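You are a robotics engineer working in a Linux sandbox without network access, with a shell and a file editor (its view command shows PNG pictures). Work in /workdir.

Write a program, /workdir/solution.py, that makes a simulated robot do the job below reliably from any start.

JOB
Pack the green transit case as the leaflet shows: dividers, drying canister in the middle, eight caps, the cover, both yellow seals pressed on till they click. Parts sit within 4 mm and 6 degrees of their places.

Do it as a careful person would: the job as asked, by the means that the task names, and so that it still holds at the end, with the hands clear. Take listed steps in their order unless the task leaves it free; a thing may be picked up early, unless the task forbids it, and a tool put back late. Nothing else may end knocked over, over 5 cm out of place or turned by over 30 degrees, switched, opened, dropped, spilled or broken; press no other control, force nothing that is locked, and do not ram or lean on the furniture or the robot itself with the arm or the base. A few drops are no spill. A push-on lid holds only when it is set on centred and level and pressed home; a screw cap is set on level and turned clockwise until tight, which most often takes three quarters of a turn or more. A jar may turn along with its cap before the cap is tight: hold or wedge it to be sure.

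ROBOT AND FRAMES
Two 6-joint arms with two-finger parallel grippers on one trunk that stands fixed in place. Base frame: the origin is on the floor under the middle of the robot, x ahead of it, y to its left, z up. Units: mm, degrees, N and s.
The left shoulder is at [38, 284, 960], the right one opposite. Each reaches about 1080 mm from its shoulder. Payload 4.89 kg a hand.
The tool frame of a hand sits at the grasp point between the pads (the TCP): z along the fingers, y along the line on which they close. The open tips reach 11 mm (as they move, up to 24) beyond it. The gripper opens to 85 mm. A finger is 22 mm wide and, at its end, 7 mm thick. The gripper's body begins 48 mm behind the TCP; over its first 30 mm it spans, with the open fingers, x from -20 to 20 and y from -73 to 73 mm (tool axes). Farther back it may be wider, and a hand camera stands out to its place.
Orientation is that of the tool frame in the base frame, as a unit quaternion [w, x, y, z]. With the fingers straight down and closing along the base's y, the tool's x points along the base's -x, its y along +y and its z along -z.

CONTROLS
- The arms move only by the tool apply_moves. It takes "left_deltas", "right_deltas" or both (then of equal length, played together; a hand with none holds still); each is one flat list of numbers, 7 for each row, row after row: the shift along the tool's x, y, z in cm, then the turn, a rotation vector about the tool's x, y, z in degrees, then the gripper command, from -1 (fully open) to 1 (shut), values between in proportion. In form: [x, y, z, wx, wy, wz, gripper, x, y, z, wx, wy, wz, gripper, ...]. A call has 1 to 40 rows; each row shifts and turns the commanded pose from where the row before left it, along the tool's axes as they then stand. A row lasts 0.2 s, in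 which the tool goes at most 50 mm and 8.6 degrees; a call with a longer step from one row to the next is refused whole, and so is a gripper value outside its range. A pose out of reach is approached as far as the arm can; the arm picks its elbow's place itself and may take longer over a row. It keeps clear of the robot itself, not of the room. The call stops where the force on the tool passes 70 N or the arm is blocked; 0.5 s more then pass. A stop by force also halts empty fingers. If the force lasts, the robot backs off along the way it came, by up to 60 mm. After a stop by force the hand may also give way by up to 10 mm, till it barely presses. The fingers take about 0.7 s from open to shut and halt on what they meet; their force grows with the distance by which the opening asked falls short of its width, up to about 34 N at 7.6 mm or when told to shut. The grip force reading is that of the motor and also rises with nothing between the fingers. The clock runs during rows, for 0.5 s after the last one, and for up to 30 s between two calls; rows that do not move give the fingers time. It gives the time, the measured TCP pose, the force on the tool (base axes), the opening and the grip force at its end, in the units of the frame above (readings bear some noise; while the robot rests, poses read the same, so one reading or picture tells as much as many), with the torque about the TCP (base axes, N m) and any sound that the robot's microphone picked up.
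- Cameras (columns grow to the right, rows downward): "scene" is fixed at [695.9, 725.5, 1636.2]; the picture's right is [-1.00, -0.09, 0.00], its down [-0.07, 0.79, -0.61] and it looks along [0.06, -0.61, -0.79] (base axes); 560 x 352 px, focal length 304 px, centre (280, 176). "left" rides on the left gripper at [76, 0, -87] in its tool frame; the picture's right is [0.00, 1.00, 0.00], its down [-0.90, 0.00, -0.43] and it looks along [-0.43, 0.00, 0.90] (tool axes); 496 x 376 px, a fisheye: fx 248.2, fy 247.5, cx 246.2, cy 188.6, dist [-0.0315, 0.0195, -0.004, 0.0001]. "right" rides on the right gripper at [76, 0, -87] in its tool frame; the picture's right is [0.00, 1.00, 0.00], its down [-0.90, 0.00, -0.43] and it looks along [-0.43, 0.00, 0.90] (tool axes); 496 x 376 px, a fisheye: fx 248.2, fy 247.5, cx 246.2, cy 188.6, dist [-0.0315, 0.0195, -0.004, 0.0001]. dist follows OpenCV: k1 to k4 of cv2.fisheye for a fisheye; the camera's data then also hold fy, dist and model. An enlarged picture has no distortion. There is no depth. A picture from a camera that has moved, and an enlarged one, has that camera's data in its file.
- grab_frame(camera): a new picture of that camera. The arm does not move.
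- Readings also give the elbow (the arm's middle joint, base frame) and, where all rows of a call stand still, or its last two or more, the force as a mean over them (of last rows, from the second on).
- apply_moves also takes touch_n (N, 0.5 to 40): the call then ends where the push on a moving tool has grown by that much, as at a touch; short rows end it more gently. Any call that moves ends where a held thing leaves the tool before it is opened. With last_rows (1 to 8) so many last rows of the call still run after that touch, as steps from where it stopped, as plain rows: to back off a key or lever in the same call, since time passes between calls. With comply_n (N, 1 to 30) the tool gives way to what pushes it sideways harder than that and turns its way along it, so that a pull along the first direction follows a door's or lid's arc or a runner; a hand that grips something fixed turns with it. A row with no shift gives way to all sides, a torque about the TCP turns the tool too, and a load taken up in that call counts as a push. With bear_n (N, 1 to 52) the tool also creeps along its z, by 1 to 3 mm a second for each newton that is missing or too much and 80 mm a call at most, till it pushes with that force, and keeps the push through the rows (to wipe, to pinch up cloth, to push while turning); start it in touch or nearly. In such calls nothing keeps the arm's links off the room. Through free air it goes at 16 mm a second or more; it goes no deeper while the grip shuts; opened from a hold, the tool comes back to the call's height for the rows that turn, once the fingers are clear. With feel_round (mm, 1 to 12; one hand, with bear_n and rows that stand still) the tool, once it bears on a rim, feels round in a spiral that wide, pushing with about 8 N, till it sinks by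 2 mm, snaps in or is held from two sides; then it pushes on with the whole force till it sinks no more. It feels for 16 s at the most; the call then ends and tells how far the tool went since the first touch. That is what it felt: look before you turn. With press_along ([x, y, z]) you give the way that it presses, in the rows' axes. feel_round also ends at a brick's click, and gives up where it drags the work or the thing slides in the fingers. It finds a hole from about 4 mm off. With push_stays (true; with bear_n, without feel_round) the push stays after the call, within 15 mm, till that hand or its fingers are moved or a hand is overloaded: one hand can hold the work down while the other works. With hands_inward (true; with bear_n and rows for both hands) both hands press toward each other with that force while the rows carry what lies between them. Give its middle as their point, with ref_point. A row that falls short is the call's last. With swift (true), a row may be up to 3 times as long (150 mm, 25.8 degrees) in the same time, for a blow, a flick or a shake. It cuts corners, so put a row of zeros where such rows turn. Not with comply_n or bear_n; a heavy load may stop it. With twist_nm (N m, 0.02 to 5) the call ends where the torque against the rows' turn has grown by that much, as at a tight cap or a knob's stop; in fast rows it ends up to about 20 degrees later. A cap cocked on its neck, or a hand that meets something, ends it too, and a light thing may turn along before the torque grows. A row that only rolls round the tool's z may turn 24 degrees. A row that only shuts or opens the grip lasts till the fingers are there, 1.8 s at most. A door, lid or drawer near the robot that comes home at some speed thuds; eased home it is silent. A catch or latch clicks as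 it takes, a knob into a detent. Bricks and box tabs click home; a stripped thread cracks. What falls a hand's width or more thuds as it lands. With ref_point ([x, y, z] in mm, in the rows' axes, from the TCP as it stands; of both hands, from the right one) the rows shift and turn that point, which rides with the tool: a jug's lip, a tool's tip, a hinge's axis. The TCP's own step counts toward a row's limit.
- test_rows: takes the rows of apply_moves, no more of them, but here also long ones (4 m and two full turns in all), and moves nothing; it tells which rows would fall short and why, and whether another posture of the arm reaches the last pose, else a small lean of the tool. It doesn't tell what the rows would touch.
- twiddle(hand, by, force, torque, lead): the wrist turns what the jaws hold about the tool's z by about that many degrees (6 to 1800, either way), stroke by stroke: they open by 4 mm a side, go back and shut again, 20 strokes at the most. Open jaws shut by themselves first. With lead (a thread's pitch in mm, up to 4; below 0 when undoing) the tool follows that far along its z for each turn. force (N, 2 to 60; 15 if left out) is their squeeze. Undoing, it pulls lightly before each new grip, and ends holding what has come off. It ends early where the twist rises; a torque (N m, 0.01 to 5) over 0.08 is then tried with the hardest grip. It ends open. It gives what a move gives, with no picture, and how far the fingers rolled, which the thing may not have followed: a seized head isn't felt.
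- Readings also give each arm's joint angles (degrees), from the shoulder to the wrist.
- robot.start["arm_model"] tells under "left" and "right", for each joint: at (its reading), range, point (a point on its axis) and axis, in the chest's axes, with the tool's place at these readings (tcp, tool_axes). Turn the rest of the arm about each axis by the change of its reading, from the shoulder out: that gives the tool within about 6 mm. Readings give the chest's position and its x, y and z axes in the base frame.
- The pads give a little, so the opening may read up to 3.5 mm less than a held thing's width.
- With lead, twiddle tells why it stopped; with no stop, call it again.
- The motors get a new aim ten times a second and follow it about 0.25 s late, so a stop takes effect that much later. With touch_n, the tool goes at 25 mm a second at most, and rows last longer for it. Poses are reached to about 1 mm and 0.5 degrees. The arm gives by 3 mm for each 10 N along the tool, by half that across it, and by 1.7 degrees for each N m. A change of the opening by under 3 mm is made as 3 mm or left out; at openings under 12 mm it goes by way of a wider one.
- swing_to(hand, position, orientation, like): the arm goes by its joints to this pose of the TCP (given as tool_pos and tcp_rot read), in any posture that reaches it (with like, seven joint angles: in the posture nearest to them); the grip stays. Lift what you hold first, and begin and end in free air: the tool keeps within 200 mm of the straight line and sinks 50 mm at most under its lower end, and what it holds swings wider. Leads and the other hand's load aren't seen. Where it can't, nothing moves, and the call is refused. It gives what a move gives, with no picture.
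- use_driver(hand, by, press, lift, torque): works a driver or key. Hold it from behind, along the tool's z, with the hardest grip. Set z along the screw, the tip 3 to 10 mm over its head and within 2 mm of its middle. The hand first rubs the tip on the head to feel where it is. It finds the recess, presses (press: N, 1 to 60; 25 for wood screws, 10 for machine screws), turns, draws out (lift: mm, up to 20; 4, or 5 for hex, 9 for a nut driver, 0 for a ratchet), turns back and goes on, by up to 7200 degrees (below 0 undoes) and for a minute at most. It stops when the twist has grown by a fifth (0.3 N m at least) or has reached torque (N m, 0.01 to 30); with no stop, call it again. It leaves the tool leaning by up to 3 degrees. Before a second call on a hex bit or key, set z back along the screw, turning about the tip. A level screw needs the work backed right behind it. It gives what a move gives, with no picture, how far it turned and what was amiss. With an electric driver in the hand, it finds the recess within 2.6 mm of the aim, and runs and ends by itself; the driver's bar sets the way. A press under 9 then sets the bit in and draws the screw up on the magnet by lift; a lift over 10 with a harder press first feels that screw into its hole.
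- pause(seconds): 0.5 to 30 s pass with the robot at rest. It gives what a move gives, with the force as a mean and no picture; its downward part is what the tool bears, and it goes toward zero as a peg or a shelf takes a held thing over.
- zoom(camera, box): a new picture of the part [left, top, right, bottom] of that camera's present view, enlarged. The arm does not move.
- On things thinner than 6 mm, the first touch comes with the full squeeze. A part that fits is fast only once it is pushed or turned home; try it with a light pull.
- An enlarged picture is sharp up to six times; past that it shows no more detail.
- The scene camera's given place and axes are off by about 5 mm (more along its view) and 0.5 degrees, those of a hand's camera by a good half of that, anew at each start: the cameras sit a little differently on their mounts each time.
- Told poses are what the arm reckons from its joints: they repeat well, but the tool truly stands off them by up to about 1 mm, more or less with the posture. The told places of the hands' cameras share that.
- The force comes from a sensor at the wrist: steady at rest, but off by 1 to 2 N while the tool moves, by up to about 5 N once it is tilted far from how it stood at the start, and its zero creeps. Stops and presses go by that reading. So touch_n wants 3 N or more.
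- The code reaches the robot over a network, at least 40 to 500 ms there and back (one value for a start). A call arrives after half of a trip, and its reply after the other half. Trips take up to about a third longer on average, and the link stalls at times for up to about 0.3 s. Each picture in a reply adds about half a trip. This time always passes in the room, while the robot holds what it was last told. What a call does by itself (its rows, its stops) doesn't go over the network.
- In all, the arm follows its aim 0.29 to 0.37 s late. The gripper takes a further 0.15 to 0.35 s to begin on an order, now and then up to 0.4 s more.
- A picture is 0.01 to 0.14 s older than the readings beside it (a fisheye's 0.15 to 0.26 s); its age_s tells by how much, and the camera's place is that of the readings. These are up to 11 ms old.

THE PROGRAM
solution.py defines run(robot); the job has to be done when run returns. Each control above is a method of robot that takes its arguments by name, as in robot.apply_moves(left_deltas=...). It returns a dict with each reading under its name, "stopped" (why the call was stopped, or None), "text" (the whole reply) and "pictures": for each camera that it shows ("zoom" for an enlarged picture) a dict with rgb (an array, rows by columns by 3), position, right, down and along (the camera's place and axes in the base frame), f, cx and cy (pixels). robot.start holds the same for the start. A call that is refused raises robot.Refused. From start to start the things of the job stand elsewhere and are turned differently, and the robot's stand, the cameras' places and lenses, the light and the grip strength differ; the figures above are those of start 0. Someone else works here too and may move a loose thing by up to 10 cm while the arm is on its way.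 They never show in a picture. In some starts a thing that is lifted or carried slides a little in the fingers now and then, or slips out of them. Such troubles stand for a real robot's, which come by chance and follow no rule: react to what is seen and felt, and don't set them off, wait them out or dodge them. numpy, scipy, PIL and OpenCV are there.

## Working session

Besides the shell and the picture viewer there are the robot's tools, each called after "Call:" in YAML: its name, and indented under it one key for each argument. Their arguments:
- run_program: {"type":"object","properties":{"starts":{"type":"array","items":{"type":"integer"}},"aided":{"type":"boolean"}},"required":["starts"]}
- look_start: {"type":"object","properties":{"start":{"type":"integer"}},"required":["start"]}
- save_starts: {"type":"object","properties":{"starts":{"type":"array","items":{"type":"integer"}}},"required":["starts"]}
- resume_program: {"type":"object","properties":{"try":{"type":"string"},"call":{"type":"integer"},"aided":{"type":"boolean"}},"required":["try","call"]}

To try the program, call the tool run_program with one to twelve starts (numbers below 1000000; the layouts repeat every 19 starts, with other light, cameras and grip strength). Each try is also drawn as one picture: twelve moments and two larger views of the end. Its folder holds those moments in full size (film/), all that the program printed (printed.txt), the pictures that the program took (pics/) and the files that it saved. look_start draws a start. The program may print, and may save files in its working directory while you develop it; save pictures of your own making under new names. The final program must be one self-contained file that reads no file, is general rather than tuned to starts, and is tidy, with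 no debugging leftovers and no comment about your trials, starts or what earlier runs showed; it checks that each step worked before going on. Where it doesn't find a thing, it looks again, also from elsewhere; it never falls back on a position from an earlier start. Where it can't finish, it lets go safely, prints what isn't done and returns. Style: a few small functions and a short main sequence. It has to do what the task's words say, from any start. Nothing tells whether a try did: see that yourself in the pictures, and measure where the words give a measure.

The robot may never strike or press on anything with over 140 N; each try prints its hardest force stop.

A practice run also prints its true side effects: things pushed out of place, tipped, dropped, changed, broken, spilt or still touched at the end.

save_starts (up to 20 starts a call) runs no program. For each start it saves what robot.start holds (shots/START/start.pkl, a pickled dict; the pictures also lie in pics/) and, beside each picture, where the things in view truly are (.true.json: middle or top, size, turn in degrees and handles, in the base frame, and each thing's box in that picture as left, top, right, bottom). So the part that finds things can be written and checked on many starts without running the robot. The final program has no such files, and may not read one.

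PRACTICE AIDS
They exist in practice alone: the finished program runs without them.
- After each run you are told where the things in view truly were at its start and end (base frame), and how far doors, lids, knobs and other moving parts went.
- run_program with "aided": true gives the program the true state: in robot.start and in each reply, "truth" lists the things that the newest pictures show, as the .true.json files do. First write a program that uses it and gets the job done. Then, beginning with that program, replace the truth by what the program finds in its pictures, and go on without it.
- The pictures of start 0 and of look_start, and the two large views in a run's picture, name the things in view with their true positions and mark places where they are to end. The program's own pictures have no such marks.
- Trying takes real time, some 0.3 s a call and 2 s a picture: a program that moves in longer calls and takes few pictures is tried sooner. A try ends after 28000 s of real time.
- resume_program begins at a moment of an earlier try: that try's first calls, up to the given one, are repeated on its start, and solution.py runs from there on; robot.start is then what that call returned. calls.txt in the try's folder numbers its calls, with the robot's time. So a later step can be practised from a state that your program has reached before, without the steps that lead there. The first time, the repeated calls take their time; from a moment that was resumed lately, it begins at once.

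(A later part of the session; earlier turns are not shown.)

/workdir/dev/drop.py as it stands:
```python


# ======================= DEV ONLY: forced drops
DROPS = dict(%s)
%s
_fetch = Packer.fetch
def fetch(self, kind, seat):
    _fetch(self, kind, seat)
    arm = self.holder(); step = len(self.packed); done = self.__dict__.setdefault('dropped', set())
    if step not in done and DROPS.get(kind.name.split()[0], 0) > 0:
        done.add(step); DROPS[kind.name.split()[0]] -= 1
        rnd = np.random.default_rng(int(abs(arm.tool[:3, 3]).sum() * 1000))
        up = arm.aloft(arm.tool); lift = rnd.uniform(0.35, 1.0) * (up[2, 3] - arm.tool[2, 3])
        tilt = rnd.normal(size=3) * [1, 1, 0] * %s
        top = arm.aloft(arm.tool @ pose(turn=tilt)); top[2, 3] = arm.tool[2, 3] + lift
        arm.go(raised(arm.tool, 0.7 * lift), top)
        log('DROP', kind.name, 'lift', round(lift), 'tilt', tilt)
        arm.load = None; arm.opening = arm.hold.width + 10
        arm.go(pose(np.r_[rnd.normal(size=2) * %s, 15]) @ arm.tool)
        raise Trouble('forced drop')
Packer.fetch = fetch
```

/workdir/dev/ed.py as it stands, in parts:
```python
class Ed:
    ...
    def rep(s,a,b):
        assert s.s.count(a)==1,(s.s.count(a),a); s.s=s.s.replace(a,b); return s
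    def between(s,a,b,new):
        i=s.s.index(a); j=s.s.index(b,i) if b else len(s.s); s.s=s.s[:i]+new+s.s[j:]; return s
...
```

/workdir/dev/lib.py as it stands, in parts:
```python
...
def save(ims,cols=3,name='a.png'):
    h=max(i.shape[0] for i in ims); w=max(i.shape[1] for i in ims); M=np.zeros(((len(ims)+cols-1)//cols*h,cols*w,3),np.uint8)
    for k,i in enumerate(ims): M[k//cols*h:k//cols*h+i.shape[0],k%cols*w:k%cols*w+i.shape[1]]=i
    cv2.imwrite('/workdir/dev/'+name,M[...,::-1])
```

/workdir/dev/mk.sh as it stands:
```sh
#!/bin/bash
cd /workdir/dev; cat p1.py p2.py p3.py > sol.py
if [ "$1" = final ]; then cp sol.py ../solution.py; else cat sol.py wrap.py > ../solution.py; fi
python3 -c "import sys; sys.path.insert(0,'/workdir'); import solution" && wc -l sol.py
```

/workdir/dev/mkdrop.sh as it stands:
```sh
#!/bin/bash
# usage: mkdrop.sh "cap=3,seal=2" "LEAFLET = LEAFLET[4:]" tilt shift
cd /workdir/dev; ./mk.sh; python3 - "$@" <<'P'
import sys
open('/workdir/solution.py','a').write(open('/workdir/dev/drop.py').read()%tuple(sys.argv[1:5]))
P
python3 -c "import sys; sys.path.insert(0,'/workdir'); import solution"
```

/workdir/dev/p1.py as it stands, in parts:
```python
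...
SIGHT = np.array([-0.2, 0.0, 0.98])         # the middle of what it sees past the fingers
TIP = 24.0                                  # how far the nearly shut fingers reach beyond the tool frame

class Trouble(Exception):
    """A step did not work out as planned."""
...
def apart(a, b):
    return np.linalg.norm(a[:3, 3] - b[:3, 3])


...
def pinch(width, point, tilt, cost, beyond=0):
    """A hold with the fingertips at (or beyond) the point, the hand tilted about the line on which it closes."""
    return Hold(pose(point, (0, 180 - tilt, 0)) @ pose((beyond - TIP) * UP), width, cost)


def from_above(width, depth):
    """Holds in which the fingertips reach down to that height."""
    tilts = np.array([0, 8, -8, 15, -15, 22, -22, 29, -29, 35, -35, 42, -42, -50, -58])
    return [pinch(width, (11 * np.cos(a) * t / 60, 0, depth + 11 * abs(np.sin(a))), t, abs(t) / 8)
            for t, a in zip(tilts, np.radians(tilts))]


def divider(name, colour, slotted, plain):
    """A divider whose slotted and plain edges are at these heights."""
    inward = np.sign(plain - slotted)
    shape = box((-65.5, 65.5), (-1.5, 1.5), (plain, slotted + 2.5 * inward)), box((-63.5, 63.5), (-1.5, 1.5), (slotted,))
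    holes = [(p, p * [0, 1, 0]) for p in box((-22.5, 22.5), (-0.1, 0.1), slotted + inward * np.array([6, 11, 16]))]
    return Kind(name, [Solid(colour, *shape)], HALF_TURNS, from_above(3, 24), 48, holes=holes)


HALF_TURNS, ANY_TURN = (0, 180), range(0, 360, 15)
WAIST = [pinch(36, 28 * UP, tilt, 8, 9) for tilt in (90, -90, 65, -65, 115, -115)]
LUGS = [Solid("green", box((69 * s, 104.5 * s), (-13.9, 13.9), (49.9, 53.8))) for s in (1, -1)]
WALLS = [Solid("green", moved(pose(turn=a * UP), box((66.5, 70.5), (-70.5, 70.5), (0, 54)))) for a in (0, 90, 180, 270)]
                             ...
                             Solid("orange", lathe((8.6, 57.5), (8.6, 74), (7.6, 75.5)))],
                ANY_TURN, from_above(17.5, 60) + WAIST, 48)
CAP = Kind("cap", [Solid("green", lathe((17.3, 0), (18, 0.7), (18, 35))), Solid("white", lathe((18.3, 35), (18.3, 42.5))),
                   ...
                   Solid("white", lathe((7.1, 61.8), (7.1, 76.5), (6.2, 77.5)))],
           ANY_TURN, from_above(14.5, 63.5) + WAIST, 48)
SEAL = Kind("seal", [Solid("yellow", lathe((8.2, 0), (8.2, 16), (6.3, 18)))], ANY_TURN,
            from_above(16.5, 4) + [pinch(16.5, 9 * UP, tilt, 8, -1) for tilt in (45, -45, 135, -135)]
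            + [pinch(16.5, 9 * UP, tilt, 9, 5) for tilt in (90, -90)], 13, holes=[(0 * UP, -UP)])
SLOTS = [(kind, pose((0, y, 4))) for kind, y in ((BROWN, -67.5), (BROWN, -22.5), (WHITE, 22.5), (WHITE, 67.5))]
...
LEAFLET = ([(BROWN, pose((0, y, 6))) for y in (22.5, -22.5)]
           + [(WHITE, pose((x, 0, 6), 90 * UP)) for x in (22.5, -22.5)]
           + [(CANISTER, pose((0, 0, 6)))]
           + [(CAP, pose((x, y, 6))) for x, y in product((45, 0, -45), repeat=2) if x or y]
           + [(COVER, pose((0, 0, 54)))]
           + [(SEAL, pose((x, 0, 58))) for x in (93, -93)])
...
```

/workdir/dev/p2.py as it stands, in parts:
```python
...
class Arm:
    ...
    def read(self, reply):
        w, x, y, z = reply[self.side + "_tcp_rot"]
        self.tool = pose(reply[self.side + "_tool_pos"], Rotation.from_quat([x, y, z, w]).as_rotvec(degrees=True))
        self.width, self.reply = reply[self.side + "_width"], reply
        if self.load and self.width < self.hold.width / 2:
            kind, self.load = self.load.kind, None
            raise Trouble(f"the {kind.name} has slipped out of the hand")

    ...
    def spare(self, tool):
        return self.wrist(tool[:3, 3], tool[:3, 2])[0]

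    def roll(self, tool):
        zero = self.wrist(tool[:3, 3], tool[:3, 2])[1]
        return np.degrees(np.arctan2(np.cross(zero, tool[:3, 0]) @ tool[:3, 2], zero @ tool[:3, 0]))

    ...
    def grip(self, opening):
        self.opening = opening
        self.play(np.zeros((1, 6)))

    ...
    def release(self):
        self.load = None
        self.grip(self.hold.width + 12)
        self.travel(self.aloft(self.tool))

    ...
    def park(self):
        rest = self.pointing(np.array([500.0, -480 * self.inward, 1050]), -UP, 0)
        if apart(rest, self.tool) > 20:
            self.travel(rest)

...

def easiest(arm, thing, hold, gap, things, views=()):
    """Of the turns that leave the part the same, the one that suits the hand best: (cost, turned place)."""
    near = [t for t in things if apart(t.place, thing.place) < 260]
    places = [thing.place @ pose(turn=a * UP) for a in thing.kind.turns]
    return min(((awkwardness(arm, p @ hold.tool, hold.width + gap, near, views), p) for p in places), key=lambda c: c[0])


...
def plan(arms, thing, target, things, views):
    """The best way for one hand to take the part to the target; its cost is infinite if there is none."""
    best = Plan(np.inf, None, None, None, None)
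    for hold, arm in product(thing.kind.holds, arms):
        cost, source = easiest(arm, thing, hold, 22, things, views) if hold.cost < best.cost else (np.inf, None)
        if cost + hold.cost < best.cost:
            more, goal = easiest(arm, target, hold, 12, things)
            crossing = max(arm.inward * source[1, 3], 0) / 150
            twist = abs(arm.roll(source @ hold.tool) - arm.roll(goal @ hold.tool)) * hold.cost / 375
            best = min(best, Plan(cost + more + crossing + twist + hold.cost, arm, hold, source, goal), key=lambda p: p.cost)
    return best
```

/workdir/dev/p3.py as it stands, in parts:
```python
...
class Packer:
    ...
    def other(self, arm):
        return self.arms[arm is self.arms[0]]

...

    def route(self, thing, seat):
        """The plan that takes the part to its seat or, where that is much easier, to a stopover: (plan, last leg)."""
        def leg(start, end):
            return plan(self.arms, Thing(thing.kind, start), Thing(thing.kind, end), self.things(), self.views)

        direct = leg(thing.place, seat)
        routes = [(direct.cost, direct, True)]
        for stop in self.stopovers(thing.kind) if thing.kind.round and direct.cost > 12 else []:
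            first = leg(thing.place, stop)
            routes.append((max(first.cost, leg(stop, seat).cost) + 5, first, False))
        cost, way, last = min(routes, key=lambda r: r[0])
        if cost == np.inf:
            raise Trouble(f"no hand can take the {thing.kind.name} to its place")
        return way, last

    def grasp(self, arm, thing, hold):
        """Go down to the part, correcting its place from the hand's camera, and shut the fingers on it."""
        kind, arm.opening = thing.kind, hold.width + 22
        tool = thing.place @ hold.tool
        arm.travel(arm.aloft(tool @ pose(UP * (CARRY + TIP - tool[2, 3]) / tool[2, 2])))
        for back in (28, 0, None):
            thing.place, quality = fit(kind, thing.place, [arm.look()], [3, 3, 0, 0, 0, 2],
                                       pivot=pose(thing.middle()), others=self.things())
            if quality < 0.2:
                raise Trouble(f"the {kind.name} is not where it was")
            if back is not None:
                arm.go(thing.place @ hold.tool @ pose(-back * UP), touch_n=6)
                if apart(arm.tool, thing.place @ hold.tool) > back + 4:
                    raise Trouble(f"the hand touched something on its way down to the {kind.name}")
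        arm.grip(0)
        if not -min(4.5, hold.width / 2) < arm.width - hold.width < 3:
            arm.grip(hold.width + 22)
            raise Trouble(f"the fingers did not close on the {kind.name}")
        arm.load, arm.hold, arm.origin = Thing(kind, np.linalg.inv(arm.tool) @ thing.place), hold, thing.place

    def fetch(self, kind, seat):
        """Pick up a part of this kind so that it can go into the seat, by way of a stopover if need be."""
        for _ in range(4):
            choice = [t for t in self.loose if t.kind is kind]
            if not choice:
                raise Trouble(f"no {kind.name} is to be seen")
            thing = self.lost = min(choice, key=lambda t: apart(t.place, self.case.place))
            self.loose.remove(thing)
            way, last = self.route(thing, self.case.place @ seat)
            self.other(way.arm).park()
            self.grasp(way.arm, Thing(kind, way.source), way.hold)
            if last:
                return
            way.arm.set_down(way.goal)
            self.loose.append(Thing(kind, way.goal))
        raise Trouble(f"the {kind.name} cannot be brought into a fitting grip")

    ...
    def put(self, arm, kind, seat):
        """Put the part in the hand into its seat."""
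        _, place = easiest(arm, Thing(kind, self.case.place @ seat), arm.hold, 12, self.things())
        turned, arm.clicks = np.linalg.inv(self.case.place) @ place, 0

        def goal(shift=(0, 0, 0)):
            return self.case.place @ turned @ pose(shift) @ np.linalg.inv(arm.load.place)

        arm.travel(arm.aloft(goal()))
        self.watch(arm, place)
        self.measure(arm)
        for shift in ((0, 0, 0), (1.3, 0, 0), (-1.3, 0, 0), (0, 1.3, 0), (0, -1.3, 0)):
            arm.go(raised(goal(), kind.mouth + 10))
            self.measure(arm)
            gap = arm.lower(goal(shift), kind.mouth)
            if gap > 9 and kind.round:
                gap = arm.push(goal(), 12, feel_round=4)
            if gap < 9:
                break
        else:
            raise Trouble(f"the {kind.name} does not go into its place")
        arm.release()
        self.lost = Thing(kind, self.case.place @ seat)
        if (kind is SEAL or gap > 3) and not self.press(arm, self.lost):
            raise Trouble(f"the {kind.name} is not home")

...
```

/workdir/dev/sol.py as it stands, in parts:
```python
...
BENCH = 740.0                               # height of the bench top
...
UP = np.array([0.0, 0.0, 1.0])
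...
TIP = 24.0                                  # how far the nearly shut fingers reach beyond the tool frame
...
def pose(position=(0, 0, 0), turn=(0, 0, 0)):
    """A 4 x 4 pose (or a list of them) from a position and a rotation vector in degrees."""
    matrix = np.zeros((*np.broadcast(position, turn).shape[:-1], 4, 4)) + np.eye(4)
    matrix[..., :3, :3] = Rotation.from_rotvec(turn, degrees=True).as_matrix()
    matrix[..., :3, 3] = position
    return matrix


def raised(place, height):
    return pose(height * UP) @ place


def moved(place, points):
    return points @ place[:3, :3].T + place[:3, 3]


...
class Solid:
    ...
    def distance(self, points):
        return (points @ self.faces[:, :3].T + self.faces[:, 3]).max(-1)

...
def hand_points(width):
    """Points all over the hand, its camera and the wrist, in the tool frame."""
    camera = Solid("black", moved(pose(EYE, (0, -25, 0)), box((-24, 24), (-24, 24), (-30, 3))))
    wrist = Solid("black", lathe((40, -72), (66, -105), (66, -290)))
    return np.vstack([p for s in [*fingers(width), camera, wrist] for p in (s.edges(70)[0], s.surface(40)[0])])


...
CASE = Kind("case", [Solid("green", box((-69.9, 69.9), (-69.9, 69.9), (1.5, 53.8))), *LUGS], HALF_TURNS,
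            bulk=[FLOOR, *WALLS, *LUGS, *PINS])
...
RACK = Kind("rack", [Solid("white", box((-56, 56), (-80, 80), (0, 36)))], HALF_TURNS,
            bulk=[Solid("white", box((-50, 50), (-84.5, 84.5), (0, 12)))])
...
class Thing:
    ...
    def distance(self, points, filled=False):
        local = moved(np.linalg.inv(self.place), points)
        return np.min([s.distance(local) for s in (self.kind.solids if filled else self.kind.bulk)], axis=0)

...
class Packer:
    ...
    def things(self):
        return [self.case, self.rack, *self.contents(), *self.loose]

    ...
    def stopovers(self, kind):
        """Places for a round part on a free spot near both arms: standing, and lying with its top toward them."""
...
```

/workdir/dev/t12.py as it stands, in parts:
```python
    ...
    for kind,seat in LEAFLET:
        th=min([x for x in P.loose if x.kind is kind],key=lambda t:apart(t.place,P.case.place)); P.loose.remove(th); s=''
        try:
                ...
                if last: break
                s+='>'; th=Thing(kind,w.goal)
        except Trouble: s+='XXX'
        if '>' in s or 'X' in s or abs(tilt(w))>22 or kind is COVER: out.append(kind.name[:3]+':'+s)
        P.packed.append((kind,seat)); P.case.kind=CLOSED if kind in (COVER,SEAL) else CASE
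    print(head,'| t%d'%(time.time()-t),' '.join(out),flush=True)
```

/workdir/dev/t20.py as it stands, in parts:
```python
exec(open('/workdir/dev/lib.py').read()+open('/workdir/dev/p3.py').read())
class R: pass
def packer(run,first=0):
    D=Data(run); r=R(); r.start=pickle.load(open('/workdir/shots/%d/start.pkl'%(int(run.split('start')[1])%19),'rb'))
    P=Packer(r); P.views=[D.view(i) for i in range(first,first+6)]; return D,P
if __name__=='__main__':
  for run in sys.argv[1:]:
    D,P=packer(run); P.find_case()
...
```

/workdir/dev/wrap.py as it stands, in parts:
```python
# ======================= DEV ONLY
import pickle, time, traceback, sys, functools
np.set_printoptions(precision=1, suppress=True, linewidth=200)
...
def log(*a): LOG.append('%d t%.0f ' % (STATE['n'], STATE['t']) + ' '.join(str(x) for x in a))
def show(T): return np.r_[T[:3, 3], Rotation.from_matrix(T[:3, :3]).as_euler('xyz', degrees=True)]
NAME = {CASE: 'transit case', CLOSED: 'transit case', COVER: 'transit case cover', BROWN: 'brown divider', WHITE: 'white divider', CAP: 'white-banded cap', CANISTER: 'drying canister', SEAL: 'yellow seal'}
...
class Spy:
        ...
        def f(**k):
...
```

```bash
cd /workdir/runs; grep -E "DROP|PLAN|SEARCH (f|found)" 012_start15/log.txt | cut -c1-200 | head -24; echo;  grep -E "DROP|PLAN|SEARCH (f|found)" 012_start23/log.txt | cut -c1-200 | head -8
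```

```text
34 t99 PLAN canister [ 760.3 -352.2  740.     0.     0.    -0.2] right tilt 15 w 17.5 roll 59 2 to [892.9 -30.1 746. ] cost 2.6
42 t142 DROP canister lift 108 tilt [12.3 13.3  0. ]
67 t224 SEARCH found [ 730.3 -359.8  739.6   -0.    -0.4    2.9]err [-0.  -0.7 -0.7] yaw 28.0 tilt 0
67 t224 PLAN canister [ 730.3 -359.8  739.6   -0.    -0.4    2.9] right tilt 15 w 17.5 roll -58 2 to [893.8 -31.  746. ] cost 2.8
84 t259 PLAN cap [758.7 -75.3 740.    0.    0.   -0.6] right tilt 8 w 14.5 roll 2 5 to [839.7   0.9 746. ] cost 1.1
93 t276 DROP cap lift 77 tilt [-1.6 -2.8  0. ]
118 t353 SEARCH found [800.9 126.3 776.9 112.1  14.6   0.5]err [-0.5  0.4  0.8] yaw 175.0 tilt 111
118 t353 NOPLAN cap [800.9 126.3 776.9 112.1  14.6   0.5] [839.1   0.8 746.    0.    0.  104.7]
118 t353 NOPLAN cap [800.9 126.3 776.9 112.1  14.6   0.5] [ 735. -105.  740.    0.    0.    0.]
118 t353 PLAN cap [ 735. -105.  740.    0.    0.    0.] right tilt 8 w 14.5 roll 0 5 to [839.1   0.8 746. ] cost 1.1
118 t353 NOPLAN cap [800.9 126.3 776.9 112.1  14.6   0.5] [ 758.8 -120.   758.3    0.   -90.     0. ]
118 t353 PLAN cap [ 758.8 -120.   758.3    0.   -90.     0. ] left tilt -58 w 14.5 roll -33 -71 to [839.1   0.8 746. ] cost 18.2
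141 t439 SEARCH found [800.8 126.4 777.1 111.6  -4.9  -7.3]err [-0.5  0.5  0.9] yaw 175.0 tilt 111
141 t439 NOPLAN cap [800.8 126.4 777.1 111.6  -4.9  -7.3] [839.    1.1 746.    0.    0.  104.5]
141 t439 NOPLAN cap [800.8 126.4 777.1 111.6  -4.9  -7.3] [ 735. -105.  740.    0.    0.    0.]
141 t439 PLAN cap [ 735. -105.  740.    0.    0.    0.] right tilt 8 w 14.5 roll 0 5 to [839.    1.1 746. ] cost 1.1
141 t439 NOPLAN cap [800.8 126.4 777.1 111.6  -4.9  -7.3] [ 758.8 -120.   758.3    0.   -90.     0. ]
141 t439 PLAN cap [ 758.8 -120.   758.3    0.   -90.     0. ] left tilt -58 w 14.5 roll -33 -71 to [839.    1.1 746. ] cost 16.5
164 t524 SEARCH found [800.6 126.4 777.1 111.8  -4.6  -7.1]err [-0.7  0.5  0.8] yaw 175.0 tilt 111
164 t524 NOPLAN cap [800.6 126.4 777.1 111.8  -4.6  -7.1] [839.    1.4 746.    0.    0.  104.5]
164 t524 NOPLAN cap [800.6 126.4 777.1 111.8  -4.6  -7.1] [ 735. -105.  740.    0.    0.    0.]
164 t524 PLAN cap [ 735. -105.  740.    0.    0.    0.] right tilt 8 w 14.5 roll 0 5 to [839.    1.4 746. ] cost 1.1
164 t524 NOPLAN cap [800.6 126.4 777.1 111.8  -4.6  -7.1] [ 758.8 -120.   758.3    0.   -90.     0. ]
164 t524 PLAN cap [ 758.8 -120.   758.3    0.   -90.     0. ] left tilt -58 w 14.5 roll -33 -71 to [839.    1.4 746. ] cost 17.3

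34 t104 PLAN canister [ 859.8 -491.   740.     0.     0.     0.1] right tilt 15 w 17.5 roll 16 -2 to [892.  -47.6 746. ] cost 2.2
42 t148 DROP canister lift 97 tilt [4.1 4.7 0. ]
67 t235 SEARCH found [ 849.2 -473.5  757.6   90.3   -4.7 -177.4]err [ 0.4  0.2 -0.6] yaw 3.0 tilt 90
67 t235 NOPLAN canister [ 849.2 -473.5  757.6   90.3   -4.7 -177.4] [892.2 -47.8 746.    0.    0.   92.3]
67 t235 NOPLAN canister [ 849.2 -473.5  757.6   90.3   -4.7 -177.4] [720.  30. 740.   0.   0.   0.]
67 t235 PLAN canister [720.  30. 740.   0.   0.   0.] right tilt 8 w 17.5 roll 26 -2 to [892.2 -47.8 746. ] cost 2.6
67 t235 NOPLAN canister [ 849.2 -473.5  757.6   90.3   -4.7 -177.4] [787.8  15.  758.    0.  -90.    0. ]
67 t235 PLAN canister [787.8  15.  758.    0.  -90.    0. ] left tilt -58 w 17.5 roll -23 -133 to [892.2 -47.8 746. ] cost 24.3
```

View /workdir/runs/012_start15/film.png

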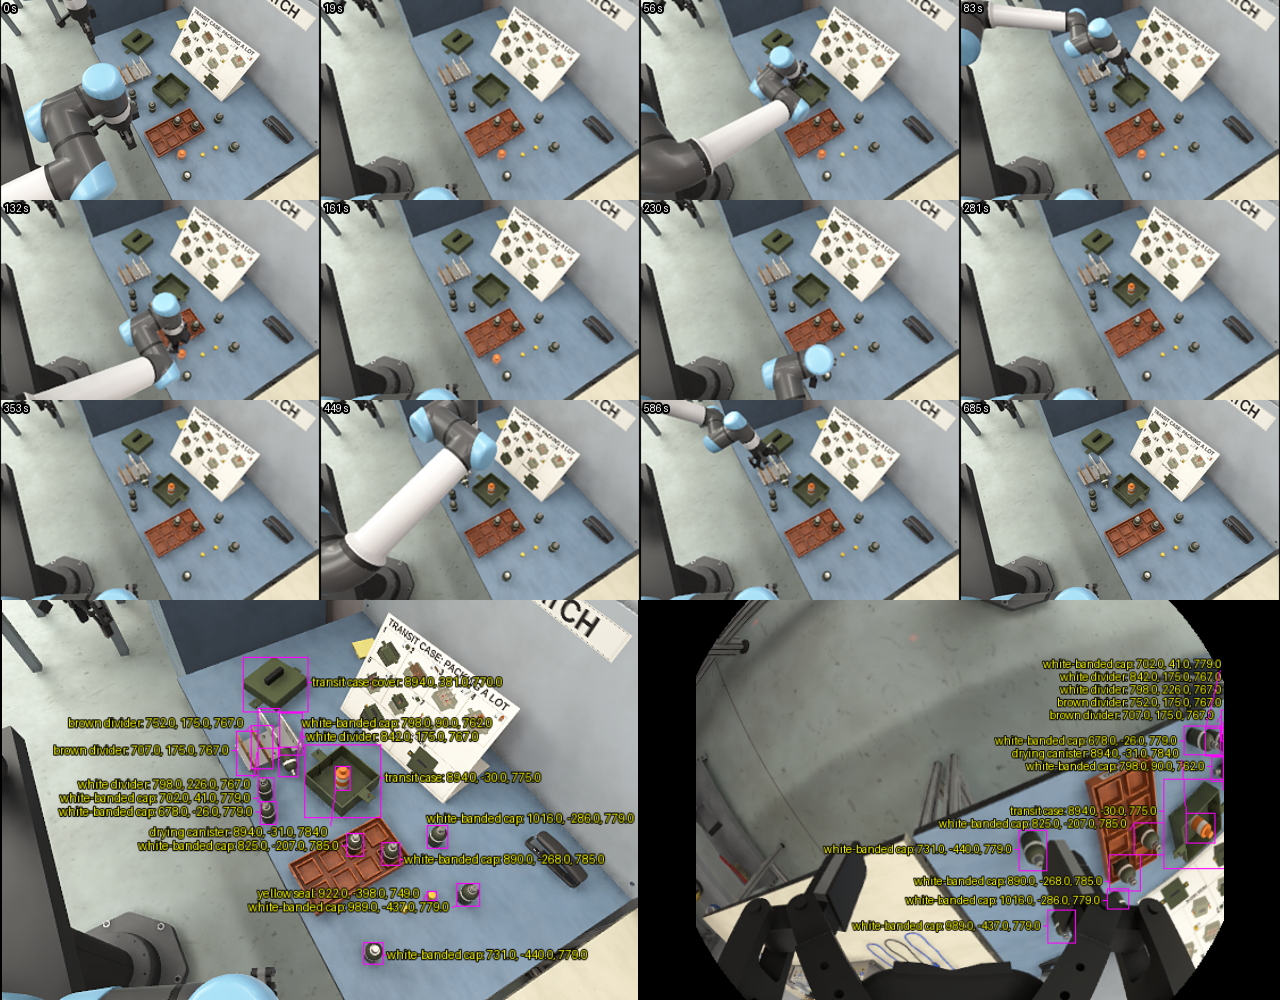

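```bash
cd /workdir/dev; grep -E " stock " ../runs/012_start23/log.txt | sed -n 17,32p | cut -c1-90; cat > t27.py <<'E'
exec(open('/workdir/dev/t20.py').read().split("if __name__")[0])
import re
def restore(run,call):
    D,P=packer(run); K={k.name:k for k in NAME}
    P.case=Thing(CASE,[f for f in D.fits if f['kind']=='CASE' and len(f['views'])==7][-1]['end'])
    P.rack=Thing(RACK,max([f for f in D.fits if f['kind']=='FULL_RACK'],key=lambda f:f['q'])['end'])
    for l in open(f'/workdir/runs/{run}/log.txt'):
        m=re.match(r'%d t\d+  stock (.*?) \[(.*?)\]'%call,l)
        if m:
            v=np.array(m[2].split(),float); P.loose.append(Thing(K[m[1]],pose(v[:3],Rotation.from_euler('xyz',v[3:],degrees=True).as_rotvec(degrees=True))))
    return D,P
def tilt(h): return round(np.degrees(np.arctan2(h.tool[0,2],-h.tool[2,2])))
def why(arm,tool,opening,things):
    points, margins = moved(tool, hand_points(opening)), 3 + 0.1 * (TIP - hand_points(opening)[:, 2])
    r={'bench':((points[:, 2] - BENCH + 1.5) / margins).min()}
    for i,t in enumerate(things): r['%s%d'%(t.kind.name,i)]=(t.distance(points)/margins).min()
    k=min(r,key=r.get)
    return 'down %.2f spare %.0f roll %.0f %s %.2f'%(tool[2,2],min(arm.spare(tool), arm.spare(raised(tool, 70))),arm.roll(tool),k,r[k])
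if __name__=='__main__':
    D,P=restore(sys.argv[1],int(sys.argv[2])); th=P.loose.pop(); arm=P.arms[int(sys.argv[3])]
    for th in [th]+[Thing(th.kind,s) for s in P.stopovers(th.kind)][1:]:
      print(show(th.place))
      for h in th.kind.holds:
        p=min((th.place@pose(turn=a*UP) for a in th.kind.turns),key=lambda p:(p@h.tool)[2,2])
        if (p@h.tool)[2,2]<-0.45: print(tilt(h),h.width,why(arm,p@h.tool,h.width+22,P.things()),'best',easiest(arm,th,h,22,P.things(),P.views)[0])
E
python3 t27.py 012_start23 67 0;  python3 t27.py 012_start15 118 1
```

```text
67 t235  stock brown divider [758.4 174.9 744.    0.    0.  -90. ] err [ 0.4 -0.1  0. ] ya
67 t235  stock brown divider [803.4 174.9 744.    0.    0.  -90. ] err [ 1.4 -0.1  0. ] ya
67 t235  stock white divider [848.4 174.8 744.    0.    0.  -90. ] err [ 1.4 -0.2  0. ] ya
67 t235  stock white divider [893.4 174.8 744.    0.    0.  -90. ] err [ 1.4 -0.2  0. ] ya
67 t235  stock cover [944.6 406.1 740.    0.    0.    3. ] err [ 0.6 -0.9 -0.6] yaw -177.0
67 t235  stock cap [1029.9  -96.1  740.     0.     0.     1.1] err [ 0.9 -0.1 -0.2] yaw -9
67 t235  stock cap [1056.7 -250.4  740.     0.     0.     0.1] err [ 0.7 -0.4 -0.2] yaw 16
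67 t235  stock cap [972.3  99.6 740.    0.    0.   -0.2] err [ 0.3 -0.4 -0.2] yaw 89.0 til
67 t235  stock cap [ 868.3 -378.7  740.     0.     0.     0. ] err [ 1.3  0.3 -0.2] yaw 17
67 t235  stock cap [ 947.1 -357.2  740.     0.     0.    -0. ] err [ 1.1 -0.2 -0.2] yaw 11
67 t235  stock cap [ 757.8 -418.   740.     0.     0.     0.3] err [ 0.8 -0.  -0.2] yaw 13
67 t235  stock cap [ 750.5 -126.5  740.     0.     0.    -0.1] err [ 0.5 -0.5 -0.2] yaw 53
67 t235  stock cap [ 892.3 -208.7  746.     0.     0.    -0. ] err [ 0.3 -0.7 -0.2] yaw -9
67 t235  stock seal [748.  -46.5 740.    0.    0.   -0. ] err [ 1.  -0.5  0. ] yaw 115.0 t
67 t235  stock seal [ 882.7 -435.   740.     0.     0.     0.1] err [ 135.7 -389.     0. ]
67 t235  stock canister [ 849.2 -473.5  757.6   90.3   -4.7 -177.4] err [ 0.4  0.2 -0.6] y
[ 849.2 -473.5  757.6   90.3   -4.7 -177.4]
29 17.5 down -0.48 spare 100 roll -79 cap10 -2.50 best inf
-29 17.5 down -0.48 spare 100 roll 101 cap10 -2.48 best inf
35 17.5 down -0.57 spare 104 roll -82 cap10 -2.79 best inf
-35 17.5 down -0.57 spare 104 roll 98 cap10 -2.64 best inf
42 17.5 down -0.66 spare 106 roll -85 cap10 -2.61 best inf
-42 17.5 down -0.66 spare 106 roll 95 cap10 -2.61 best inf
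-50 17.5 down -0.76 spare 107 roll 92 cap10 -2.53 best inf
-58 17.5 down -0.84 spare 109 roll 89 cap10 -2.28 best inf
90 36 down -1.00 spare 106 roll -104 seal16 -1.77 best inf
-90 36 down -1.00 spare 106 roll 76 seal16 -1.76 best inf
65 36 down -0.90 spare 114 roll -97 seal16 -1.73 best inf
-65 36 down -0.90 spare 114 roll 83 seal16 -2.08 best inf
115 36 down -0.91 spare 92 roll -113 seal16 -1.32 best inf
-115 36 down -0.91 spare 92 roll 67 seal16 -0.83 best inf
[787.75  15.   758.     0.   -90.     0.  ]
29 17.5 down -0.48 spare 252 roll -163 bench 1.28 best 28.599966703025594
-29 17.5 down -0.48 spare 252 roll 17 bench -1.71 best inf
35 17.5 down -0.57 spare 258 roll -160 bench 1.96 best 22.88367776903368
-35 17.5 down -0.57 spare 258 roll 20 bench -0.66 best inf
42 17.5 down -0.67 spare 260 roll -158 bench 2.12 best 19.806114453407996
-42 17.5 down -0.67 spare 260 roll 22 bench 0.60 best inf
-50 17.5 down -0.77 spare 254 roll 24 bench 2.09 best 15.610692836645075
-58 17.5 down -0.85 spare 241 roll 25 bench 2.99 best 11.865176762745918
90 36 down -1.00 spare 93 roll -157 case0 2.82 best 1.231038518086229
-90 36 down -1.00 spare 93 roll 23 case0 3.46 best 0.7102375676452627
65 36 down -0.91 spare 184 roll -156 bench 3.17 best 1.3093862721331826
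-65 36 down -0.91 spare 184 roll 24 bench 3.17 best 4.929808151871206
115 36 down -0.91 spare -12 roll -162 case0 0.26 best inf
-115 36 down -0.91 spare -12 roll 18 case0 1.39 best inf
[800.9 126.3 776.9 112.1  14.6   0.5]
-50 14.5 down -0.48 spare -25 roll -135 bench -2.42 best inf
-58 14.5 down -0.60 spare -7 roll -128 bench -0.96 best inf
90 36 down -0.93 spare 75 roll 74 case0 0.32 best inf
-90 36 down -0.93 spare 75 roll -106 case0 0.07 best inf
65 36 down -0.69 spare 33 roll 61 case0 -0.18 best inf
-65 36 down -0.69 spare 33 roll -119 case0 0.02 best inf
115 36 down -1.00 spare 113 roll 82 white divider5 0.19 best inf
-115 36 down -1.00 spare 113 roll -98 white divider5 0.18 best inf
[ 743.75 -120.    758.3     0.    -90.      0.  ]
29 14.5 down -0.48 spare 209 roll 156 bench 1.30 best 21.289536796506017
-29 14.5 down -0.48 spare 209 roll -24 bench -1.69 best inf
35 14.5 down -0.57 spare 216 roll 153 bench 2.02 best 17.564372531081872
-35 14.5 down -0.57 spare 216 roll -27 bench -0.64 best inf
42 14.5 down -0.67 spare 219 roll 150 bench 2.18 best 17.135974469380518
-42 14.5 down -0.67 spare 219 roll -30 bench 0.63 best inf
-50 14.5 down -0.77 spare 214 roll -32 bench 2.11 best 15.744248333408157
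-58 14.5 down -0.85 spare 202 roll -34 cap11 3.03 best 11.965754105789705
90 36 down -1.00 spare 68 roll 150 cap11 2.11 best 1.0597091653752713
-90 36 down -1.00 spare 68 roll -30 cap11 2.01 best 0.7932478405377774
65 36 down -0.91 spare 150 roll 148 cap11 1.27 best 4.938000294398497
-65 36 down -0.91 spare 150 roll -32 cap11 1.26 best 6.701370143370205
115 36 down -0.91 spare -28 roll 155 case0 0.34 best inf
-115 36 down -0.91 spare -28 roll -25 case0 2.66 best inf<sys>:0: UserWarning: Gimbal lock detected. Setting third angle to zero since it is not possible to uniquely determine all angles.
<sys>:0: UserWarning: Gimbal lock detected. Setting third angle to zero since it is not possible to uniquely determine all angles.
```

```bash
cd /workdir/dev; python3 - <<'E'
from ed import Ed
e=Ed('p1.py')
e.rep('''TIP = 24.0   ''','''GAP = 13.0                                  # how much wider than a part the fingers open
TIP = 24.0   ''')
e.rep('''def divider(name''','''def from_the_side(width, *heights):
    """Holds for a round part that lies on its side."""
    return [pinch(width, z * UP, side * tilt, 8 + abs(tilt - 90) / 25, min(width / 4, 7))
            for z in heights for tilt in (90, 68, 112, 135) for side in (1, -1)]


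def divider(name''')
e.rep('''WAIST = [pinch(36, 28 * UP, tilt, 8, 9) for tilt in (90, -90, 65, -65, 115, -115)]
''','')
e.rep("from_above(17.5, 60) + WAIST","from_above(17.5, 60) + from_the_side(36, 30, 12, 46) + from_the_side(17.5, 70)")
e.rep("from_above(14.5, 63.5) + WAIST","from_above(14.5, 63.5) + from_the_side(36, 28, 12, 42) + from_the_side(14.5, 73)")
e.rep('''[pinch(16.5, 9 * UP, tilt, 8, -1) for tilt in (45, -45, 135, -135)]
            + [pinch(16.5, 9 * UP, tilt, 9, 5) for tilt in (90, -90)], 13,''','''[pinch(16.5, 9 * UP, tilt, 8, -1) for tilt in (45, -45, 135, -135)]
            + from_the_side(16.5, 9), 13,''')
e.save()
e=Ed('p2.py')
e.rep("self.grip(self.hold.width + 12)","self.grip(self.hold.width + GAP)")
e.rep("def easiest(arm, thing, hold, gap, things, views=()):","def easiest(arm, thing, hold, things, views=()):")
e.rep("hold.width + gap, near","hold.width + GAP, near")
e.rep("easiest(arm, thing, hold, 22, things, views)","easiest(arm, thing, hold, things, views)")
e.rep("easiest(arm, target, hold, 12, things)","easiest(arm, target, hold, things)")
e.save()
e=Ed('p3.py')
e.rep("kind, arm.opening = thing.kind, hold.width + 22","kind, arm.opening = thing.kind, hold.width + GAP")
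e.rep("arm.grip(hold.width + 22)","arm.grip(hold.width + GAP)")
e.rep("arm.hold, 12, self.things())","arm.hold, self.things())")
e.between('''    def route(''','''    def grasp(''','''    def route(self, thing, seat):
        """The plan that takes the part to its seat or, where that is much easier, to a stopover; and if it is the last."""
        def leg(start, end):
            others = [t for t in self.things() if t is not thing]
            return plan(self.arms, Thing(thing.kind, start), Thing(thing.kind, end), others, self.views)

        direct = leg(thing.place, seat)
        routes = [(direct.cost, direct, True)]
        for stop in self.stopovers(thing.kind) if thing.kind.round and direct.cost > 12 else []:
            first = leg(thing.place, stop)
            routes.append((max(first.cost, min(leg(stop, seat).cost, 25)) + 5, first, False))
        return min(routes, key=lambda r: r[0])[1:]

''')
e.between('''            choice = [t for t in self.loose''','''            self.other(way.arm).park()''','''            for thing in sorted((t for t in self.loose if t.kind is kind), key=lambda t: apart(t.place, self.case.place)):
                way, last = self.route(thing, self.case.place @ seat)
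                if way.arm:
                    break
            else:
                raise Trouble(f"there is no {kind.name} that a hand can take to its place")
            self.loose.remove(thing)
            self.lost = thing
''')
e.save()
Ed('wrap.py').rep("import pickle,","import warnings; warnings.simplefilter('ignore')\nimport pickle,").save()
Ed('lib.py').rep("import pickle,","import warnings; warnings.simplefilter('ignore')\nimport pickle,").save()
E
sed -i 's/P.loose.remove(th); s=/s=/; s/th=Thing(kind,w.goal)/P.loose.remove(th); th=Thing(kind,w.goal); P.loose.append(th)/; s/^        P.packed.append/        P.loose.remove(th); P.packed.append/' t12.py
cat > t28.py <<'E'
exec(open('/workdir/dev/t27.py').read().split("if __name__=='__main__':\n    D,P=restore")[0])
for a in sys.argv[1:]:
    run,call=a.split(','); D,P=restore(run,int(call)); th=P.loose[-1]; seat=P.case.place@[s for k,s in LEAFLET if k is th.kind][0]
    for n in range(4):
        t=time.time(); w,last=P.route(th,seat)
        print(a,show(th.place).round(),w.arm and (w.arm.side,tilt(w.hold),w.hold.width,round(w.cost,1),show(w.goal).round()),last,'t%.0f'%(time.time()-t))
        if last: break
        P.loose.remove(th); th=Thing(th.kind,w.goal); P.loose.append(th)
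E
python3 t28.py 012_start23,67 012_start15,118 011_start33,351
```

```text
012_start23,67 [ 849. -474.  758.   90.   -5. -177.] ('right', -90, 36, np.float64(12.0), array([788.,  15., 758.,  90., -75., -90.])) False t6
012_start23,67 [788.  15. 758.  90. -75. -90.] ('left', -58, 17.5, np.float64(22.5), array([892., -48., 746.,   0.,   0., 107.])) True t9
012_start15,118 [801. 126. 777. 112.  15.   1.] ('left', -90, 36, np.float64(15.4), array([ 744., -120.,  758.,    0.,  -90.,    0.])) False t7
012_start15,118 [ 744. -120.  758.    0.  -90.    0.] ('left', -58, 14.5, np.float64(20.9), array([838.,   2., 746.,   0.,   0.,  75.])) True t9
011_start33,351 [ 699. -414.  760.   91.   20.  134.] ('right', -90, 36, np.float64(11.3), array([729.,  15., 758., -90., -75.,  90.])) False t3
011_start33,351 [729.  15. 758. -90. -75.  90.] ('right', -58, 14.5, np.float64(26.8), array([ 740., -134.,  746.,    0.,    0.,  -59.])) True t4
```

```bash
cd /workdir/dev; ./mkdrop.sh "canister=1,cap=3,cover=1,seal=2" "LEAFLET = LEAFLET[4:]" 8 10
```

```text
974 sol.py
```

Call:
run_program:
  starts: [15,23]
  aided: true

```text
start 15: the program ran to its end; ended at 2367 s after 803 calls; force stops 0; side effects: none; picture: runs/013_start15/film.png
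truly, at the start (base frame, mm): transit case middle [894.0, -30.0, 775.0], turned 105.0 degrees; brown divider middle [707.0, 175.0, 767.0], turned -90.0 degrees; brown divider middle [752.0, 175.0, 767.0], turned -90.0 degrees; white divider middle [797.0, 175.0, 767.0], turned -90.0 degrees; white divider middle [842.0, 175.0, 767.0], turned -90.0 degrees; white-banded cap middle [758.0, -75.0, 779.0], turned 134.0 degrees; white-banded cap middle [702.0, 41.0, 779.0], turned 173.0 degrees; white-banded cap middle [678.0, -26.0, 779.0], turned -50.0 degrees; white-banded cap middle [731.0, -440.0, 779.0], turned 8.0 degrees; white-banded cap middle [825.0, -207.0, 785.0], turned -89.0 degrees; white-banded cap middle [989.0, -437.0, 779.0], turned 140.0 degrees; white-banded cap middle [1016.0, -286.0, 779.0], turned 154.0 degrees; white-banded cap middle [890.0, -268.0, 785.0], turned -89.0 degrees; drying canister middle [760.0, -352.0, 778.0], turned 30.0 degrees; transit case cover middle [894.0, 381.0, 770.0], turned -159.0 degrees; yellow seal middle [922.0, -398.0, 749.0], turned 175.0 degrees
truly, at the end (base frame, mm): transit case middle [894.0, -30.0, 775.0], turned 105.0 degrees; brown divider middle [707.0, 175.0, 767.0], turned -90.0 degrees; brown divider middle [752.0, 175.0, 767.0], turned -90.0 degrees; white divider middle [797.0, 175.0, 767.0], turned -90.0 degrees; white divider middle [842.0, 175.0, 767.0], turned -90.0 degrees; white-banded cap middle [838.0, 0.0, 785.0], turned 180.0 degrees; white-banded cap middle [883.0, 14.0, 785.0], turned 157.0 degrees; white-banded cap middle [925.0, 25.0, 785.0], turned -75.0 degrees; white-banded cap middle [904.0, -75.0, 785.0], turned 38.0 degrees; white-banded cap middle [825.0, -260.0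, 778.0], turned 155.0 degrees; white-banded cap middle [862.0, -86.0, 785.0], turned 170.0 degrees; white-banded cap middle [937.0, -20.0, 785.0], turned 110.0 degrees; white-banded cap middle [849.0, -41.0, 785.0], turned -180.0 degrees; drying canister middle [894.0, -32.0, 784.0], turned -56.0 degrees; transit case cover middle [894.0, 381.0, 770.0], turned -159.0 degrees; yellow seal middle [922.0, -398.0, 749.0], turned 175.0 degrees
Trying again: forced drop.
Trying again: the canister does not go into its place.
Trying again: the canister does not go into its place.
Trying again: forced drop.
Trying again: the cap does not go into its place.
Trying again: forced drop.
Trying again: forced drop.
Trying again: the cap has slipped out of the hand.
Trying again: there is no cap that a hand can take to its place.
Trying again: there is no cap that a hand can take to its place.
Trying again: there is no cap that a hand can take to its place.
Trying again: there is no cap that a hand can take to its place.
Trying again: there is no cap that a hand can take to its place.
Trying again: there is no cap that a hand can take to its place.
Not packed: cap, cover, seal, seal

start 23: the program ran to its end; ended at 757 s after 237 calls; force stops 0; side effects: tc canister on the floor; picture: runs/013_start23/film.png
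truly, at the start (base frame, mm): transit case middle [892.0, -47.0, 775.0], turned -88.0 degrees; brown divider middle [758.0, 175.0, 767.0], turned -90.0 degrees; brown divider middle [802.0, 175.0, 767.0], turned -90.0 degrees; white divider middle [847.0, 175.0, 767.0], turned -90.0 degrees; white divider middle [892.0, 175.0, 767.0], turned -90.0 degrees; white-banded cap middle [750.0, -126.0, 779.0], turned 53.0 degrees; white-banded cap middle [757.0, -418.0, 779.0], turned 134.0 degrees; white-banded cap middle [867.0, -379.0, 779.0], turned 17.0 degrees; white-banded cap middle [946.0, -357.0, 779.0], turned 114.0 degrees; white-banded cap middle [892.0, -208.0, 785.0], turned -90.0 degrees; white-banded cap middle [1056.0, -250.0, 779.0], turned 166.0 degrees; white-banded cap middle [972.0, 100.0, 779.0], turned 89.0 degrees; white-banded cap middle [1029.0, -96.0, 779.0], turned -90.0 degrees; drying canister middle [859.0, -491.0, 778.0], turned 7.0 degrees; transit case cover middle [944.0, 407.0, 770.0], turned -177.0 degrees; yellow seal middle [747.0, -46.0, 749.0], turned 115.0 degrees
truly, at the end (base frame, mm): transit case middle [892.0, -47.0, 775.0], turned -88.0 degrees; brown divider middle [758.0, 175.0, 767.0], turned -90.0 degrees; brown divider middle [802.0, 175.0, 767.0], turned -90.0 degrees; white divider middle [847.0, 175.0, 767.0], turned -90.0 degrees; white divider middle [892.0, 175.0, 767.0], turned -90.0 degrees; white-banded cap middle [750.0, -126.0, 779.0], turned 53.0 degrees; white-banded cap middle [757.0, -418.0, 779.0], turned 134.0 degrees; white-banded cap middle [867.0, -379.0, 779.0], turned 17.0 degrees; white-banded cap middle [946.0, -357.0, 779.0], turned 114.0 degrees; white-banded cap middle [892.0,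 -208.0, 785.0], turned -90.0 degrees; white-banded cap middle [1056.0, -250.0, 779.0], turned 166.0 degrees; white-banded cap middle [972.0, 100.0, 779.0], turned 89.0 degrees; white-banded cap middle [1029.0, -96.0, 779.0], turned -90.0 degrees; drying canister middle [399.0, -459.0, 18.0], turned 74.0 degrees; transit case cover middle [944.0, 407.0, 770.0], turned -177.0 degrees; yellow seal middle [747.0, -46.0, 749.0], turned 115.0 degrees
Trying again: forced drop.
Trying again: the hand touched something on its way down to the canister.
Trying again: there is no canister that a hand can take to its place.
Trying again: there is no canister that a hand can take to its place.
Trying again: there is no canister that a hand can take to its place.
Trying again: there is no canister that a hand can take to its place.
Not packed: canister, cap, cap, cap, cap, cap, cap, cap, cap, cover, seal, seal
```

```bash
cd /workdir/runs; grep -n -E "DROP|TROUBLE|SEARCH f|PUSH|LOWER" 013_start23/log.txt | cut -c1-170 | head -20; echo; awk '/SEARCH found/{c++} c==1' 013_start23/log.txt | grep -v stock | cut -c1-250 | head -30
```

```text
28:42 t145 DROP canister lift 99 tilt [-6.2  2.8 -0. ]
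30:43 t147 TROUBLE forced drop
37:67 t233 SEARCH found [ 892.8 -461.2  758.5   91.1  -10.3  135.7]err [ 1.  -0.1 -0.3] yaw -44.0 tilt 90
63:72 t256 TROUBLE the hand touched something on its way down to the canister
81:114 t390 SEARCH failed
97:114 t390 TROUBLE there is no canister that a hand can take to its place
114:155 t513 SEARCH failed
130:155 t513 TROUBLE there is no canister that a hand can take to its place
147:196 t636 SEARCH failed
163:196 t636 TROUBLE there is no canister that a hand can take to its place
180:237 t757 SEARCH failed
196:237 t757 TROUBLE there is no canister that a hand can take to its place

67 t233 SEARCH found [ 892.8 -461.2  758.5   91.1  -10.3  135.7]err [ 1.  -0.1 -0.3] yaw -44.0 tilt 90
67 t233 NOPLAN canister [ 892.8 -461.2  758.5   91.1  -10.3  135.7] [891.9 -47.6 746.    0.    0.   92.2]
67 t233 NOPLAN canister [ 892.8 -461.2  758.5   91.1  -10.3  135.7] [720.  30. 740.   0.   0.   0.]
67 t233 PLAN canister [720.  30. 740.   0.   0.   0.] right tilt 8 w 17.5 roll 26 -2 to [891.9 -47.6 746. ] cost 2.6
67 t233 PLAN canister [ 892.8 -461.2  758.5   91.1  -10.3  135.7] right tilt -112 w 17.5 roll 122 11 to [787.8  15.  758. ] cost 19.0
67 t233 PLAN canister [787.8  15.  758.    0.  -90.    0. ] left tilt -58 w 17.5 roll -23 -133 to [891.9 -47.6 746. ] cost 24.3
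69 t248   fit#116 canister [27] q0.97 d [ 0.1  0.7  0.   0.7 -0.1 -0. ] yaw-37.3 err [ 1.2 -0.3 -0.3] yaw -44.0 tilt 90
70 t254     r {'touch_n': 6} [ 936.  -429.3  801.5] F [-0.1  0.7  0.2] M [-0.11, 0.02, 0.0] w 30.7  
71 t254   fit#117 canister [28] q0.90 d [-0.  -0.2  0.2  0.  -0.  -0. ] yaw-37.3 err [ 1.2 -0.  -0.3] yaw -44.0 tilt 90
72 t256     r {'touch_n': 6} [ 938.2 -422.4  786.9] F [-0.3  0.3  0. ] M [-0.01, -0.02, 0.0] w 32.7 stopped in row 1 (right hand): the force on the tool changed by as muc 
72 t256 TROUBLE the hand touched something on its way down to the canister
74 t266     r {} [ 742.8  -54.  1102. ] F [-0.5  0.2  0. ] M [-0.03, -0.07, -0.01] w 84.8  ['heard: thud']
87 t288 SEARCH canister truth [([399.0, -459.0, 18.0], 74.0, 90)]
96 t340   fit#138 canister [35, 36, 37, 38] q0.11 d [-3.6 -3.  -2.  -6.8  4.1  0. ] yaw49.3 err [375.5 649.9 760.9] yaw 74.0 tilt 90
96 t340   fit#139 canister [35, 36, 37, 38] q0.07 d [-2.3 -3.2 -2.9 -2.4  1.6  1. ] yaw43.8 err [375.3 647.5 760. ] yaw 74.0 tilt 90
96 t340   fit#140 canister [35, 36, 37, 38] q0.09 d [-2.8 -1.7 -2.7 -3.3  1.9 -0.2] yaw43.0 err [374.8 646.8 761. ] yaw 74.0 tilt 90
96 t340   fit#141 canister [35, 36, 37, 38] q0.10 d [-1.  -2.6 -5.  -1.5  1.6 -0.4] yaw42.6 err [375.6 652.1 761.2] yaw 74.0 tilt 90
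96 t340   fit#142 canister [35, 36, 37, 38] q0.07 d [-3.3 -1.6 -3.4 -4.   3.2  0.5] yaw41.5 err [375.5 650.9 761.7] yaw 74.0 tilt 90
105 t365   fit#143 canister [39, 40, 41, 42] q0.11 d [-2.4 -3.6 -5.1  2.5  1.9 -0.3] yaw45.5 err [373.4 634.1 770.7] yaw 74.0 tilt 90
105 t365   fit#144 canister [39, 40, 41, 42] q0.08 d [-1.7 -1.2 -2.6 -1.   1.7 -0.1] yaw42.3 err [373.9 630.  768.3] yaw 74.0 tilt 90
105 t365   fit#145 canister [39, 40, 41, 42] q0.08 d [ 2.  -3.2 -3.7 -5.  -4.9 -0.2] yaw40.8 err [375.7 629.6 760.5] yaw 74.0 tilt 90
105 t365   fit#146 canister [39, 40, 41, 42] q0.08 d [ 3.7 -2.3 -1.5 -4.3 -5.5  0.8] yaw30.4 err [375.  628.6 761.6] yaw 74.0 tilt 90
105 t365   fit#147 canister [39, 40, 41, 42] q0.09 d [-1.3 -2.1 -4.7  1.2  2.1  0.1] yaw43.5 err [374.6 637.5 770. ] yaw 74.0 tilt 90
114 t390   fit#148 canister [43, 44, 45, 46] q0.11 d [-7.   2.   2.5  5.8 -2.6  0.2] yaw154.6 err [417.7 656.2 762.1] yaw 74.0 tilt 90
114 t390   fit#149 canister [43, 44, 45, 46] q0.19 d [-2.5  2.9  9.   3.8 -3.8 -1. ] yaw-166.6 err [418.5 663.1 751.6] yaw 74.0 tilt 90
114 t390   fit#150 canister [43, 44, 45, 46] q0.13 d [-5.5  4.8  1.1  5.9 -1.5 -0.6] yaw164.7 err [414.8 659.4 761.8] yaw 74.0 tilt 90
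114 t390   fit#151 canister [43, 44, 45, 46] q0.12 d [-7.2 -0.1  4.1  0.5  1.7 -0.1] yaw159.5 err [412.3 646.8 763. ] yaw 74.0 tilt 90
114 t390   fit#152 canister [43, 44, 45, 46] q0.13 d [-5.5  2.7  3.7  3.4 -3.7 -0.6] yaw164.5 err [418.9 660.9 751.2] yaw 74.0 tilt 90
114 t390 SEARCH failed
114 t390 TROUBLE there is no canister that a hand can take to its place
```

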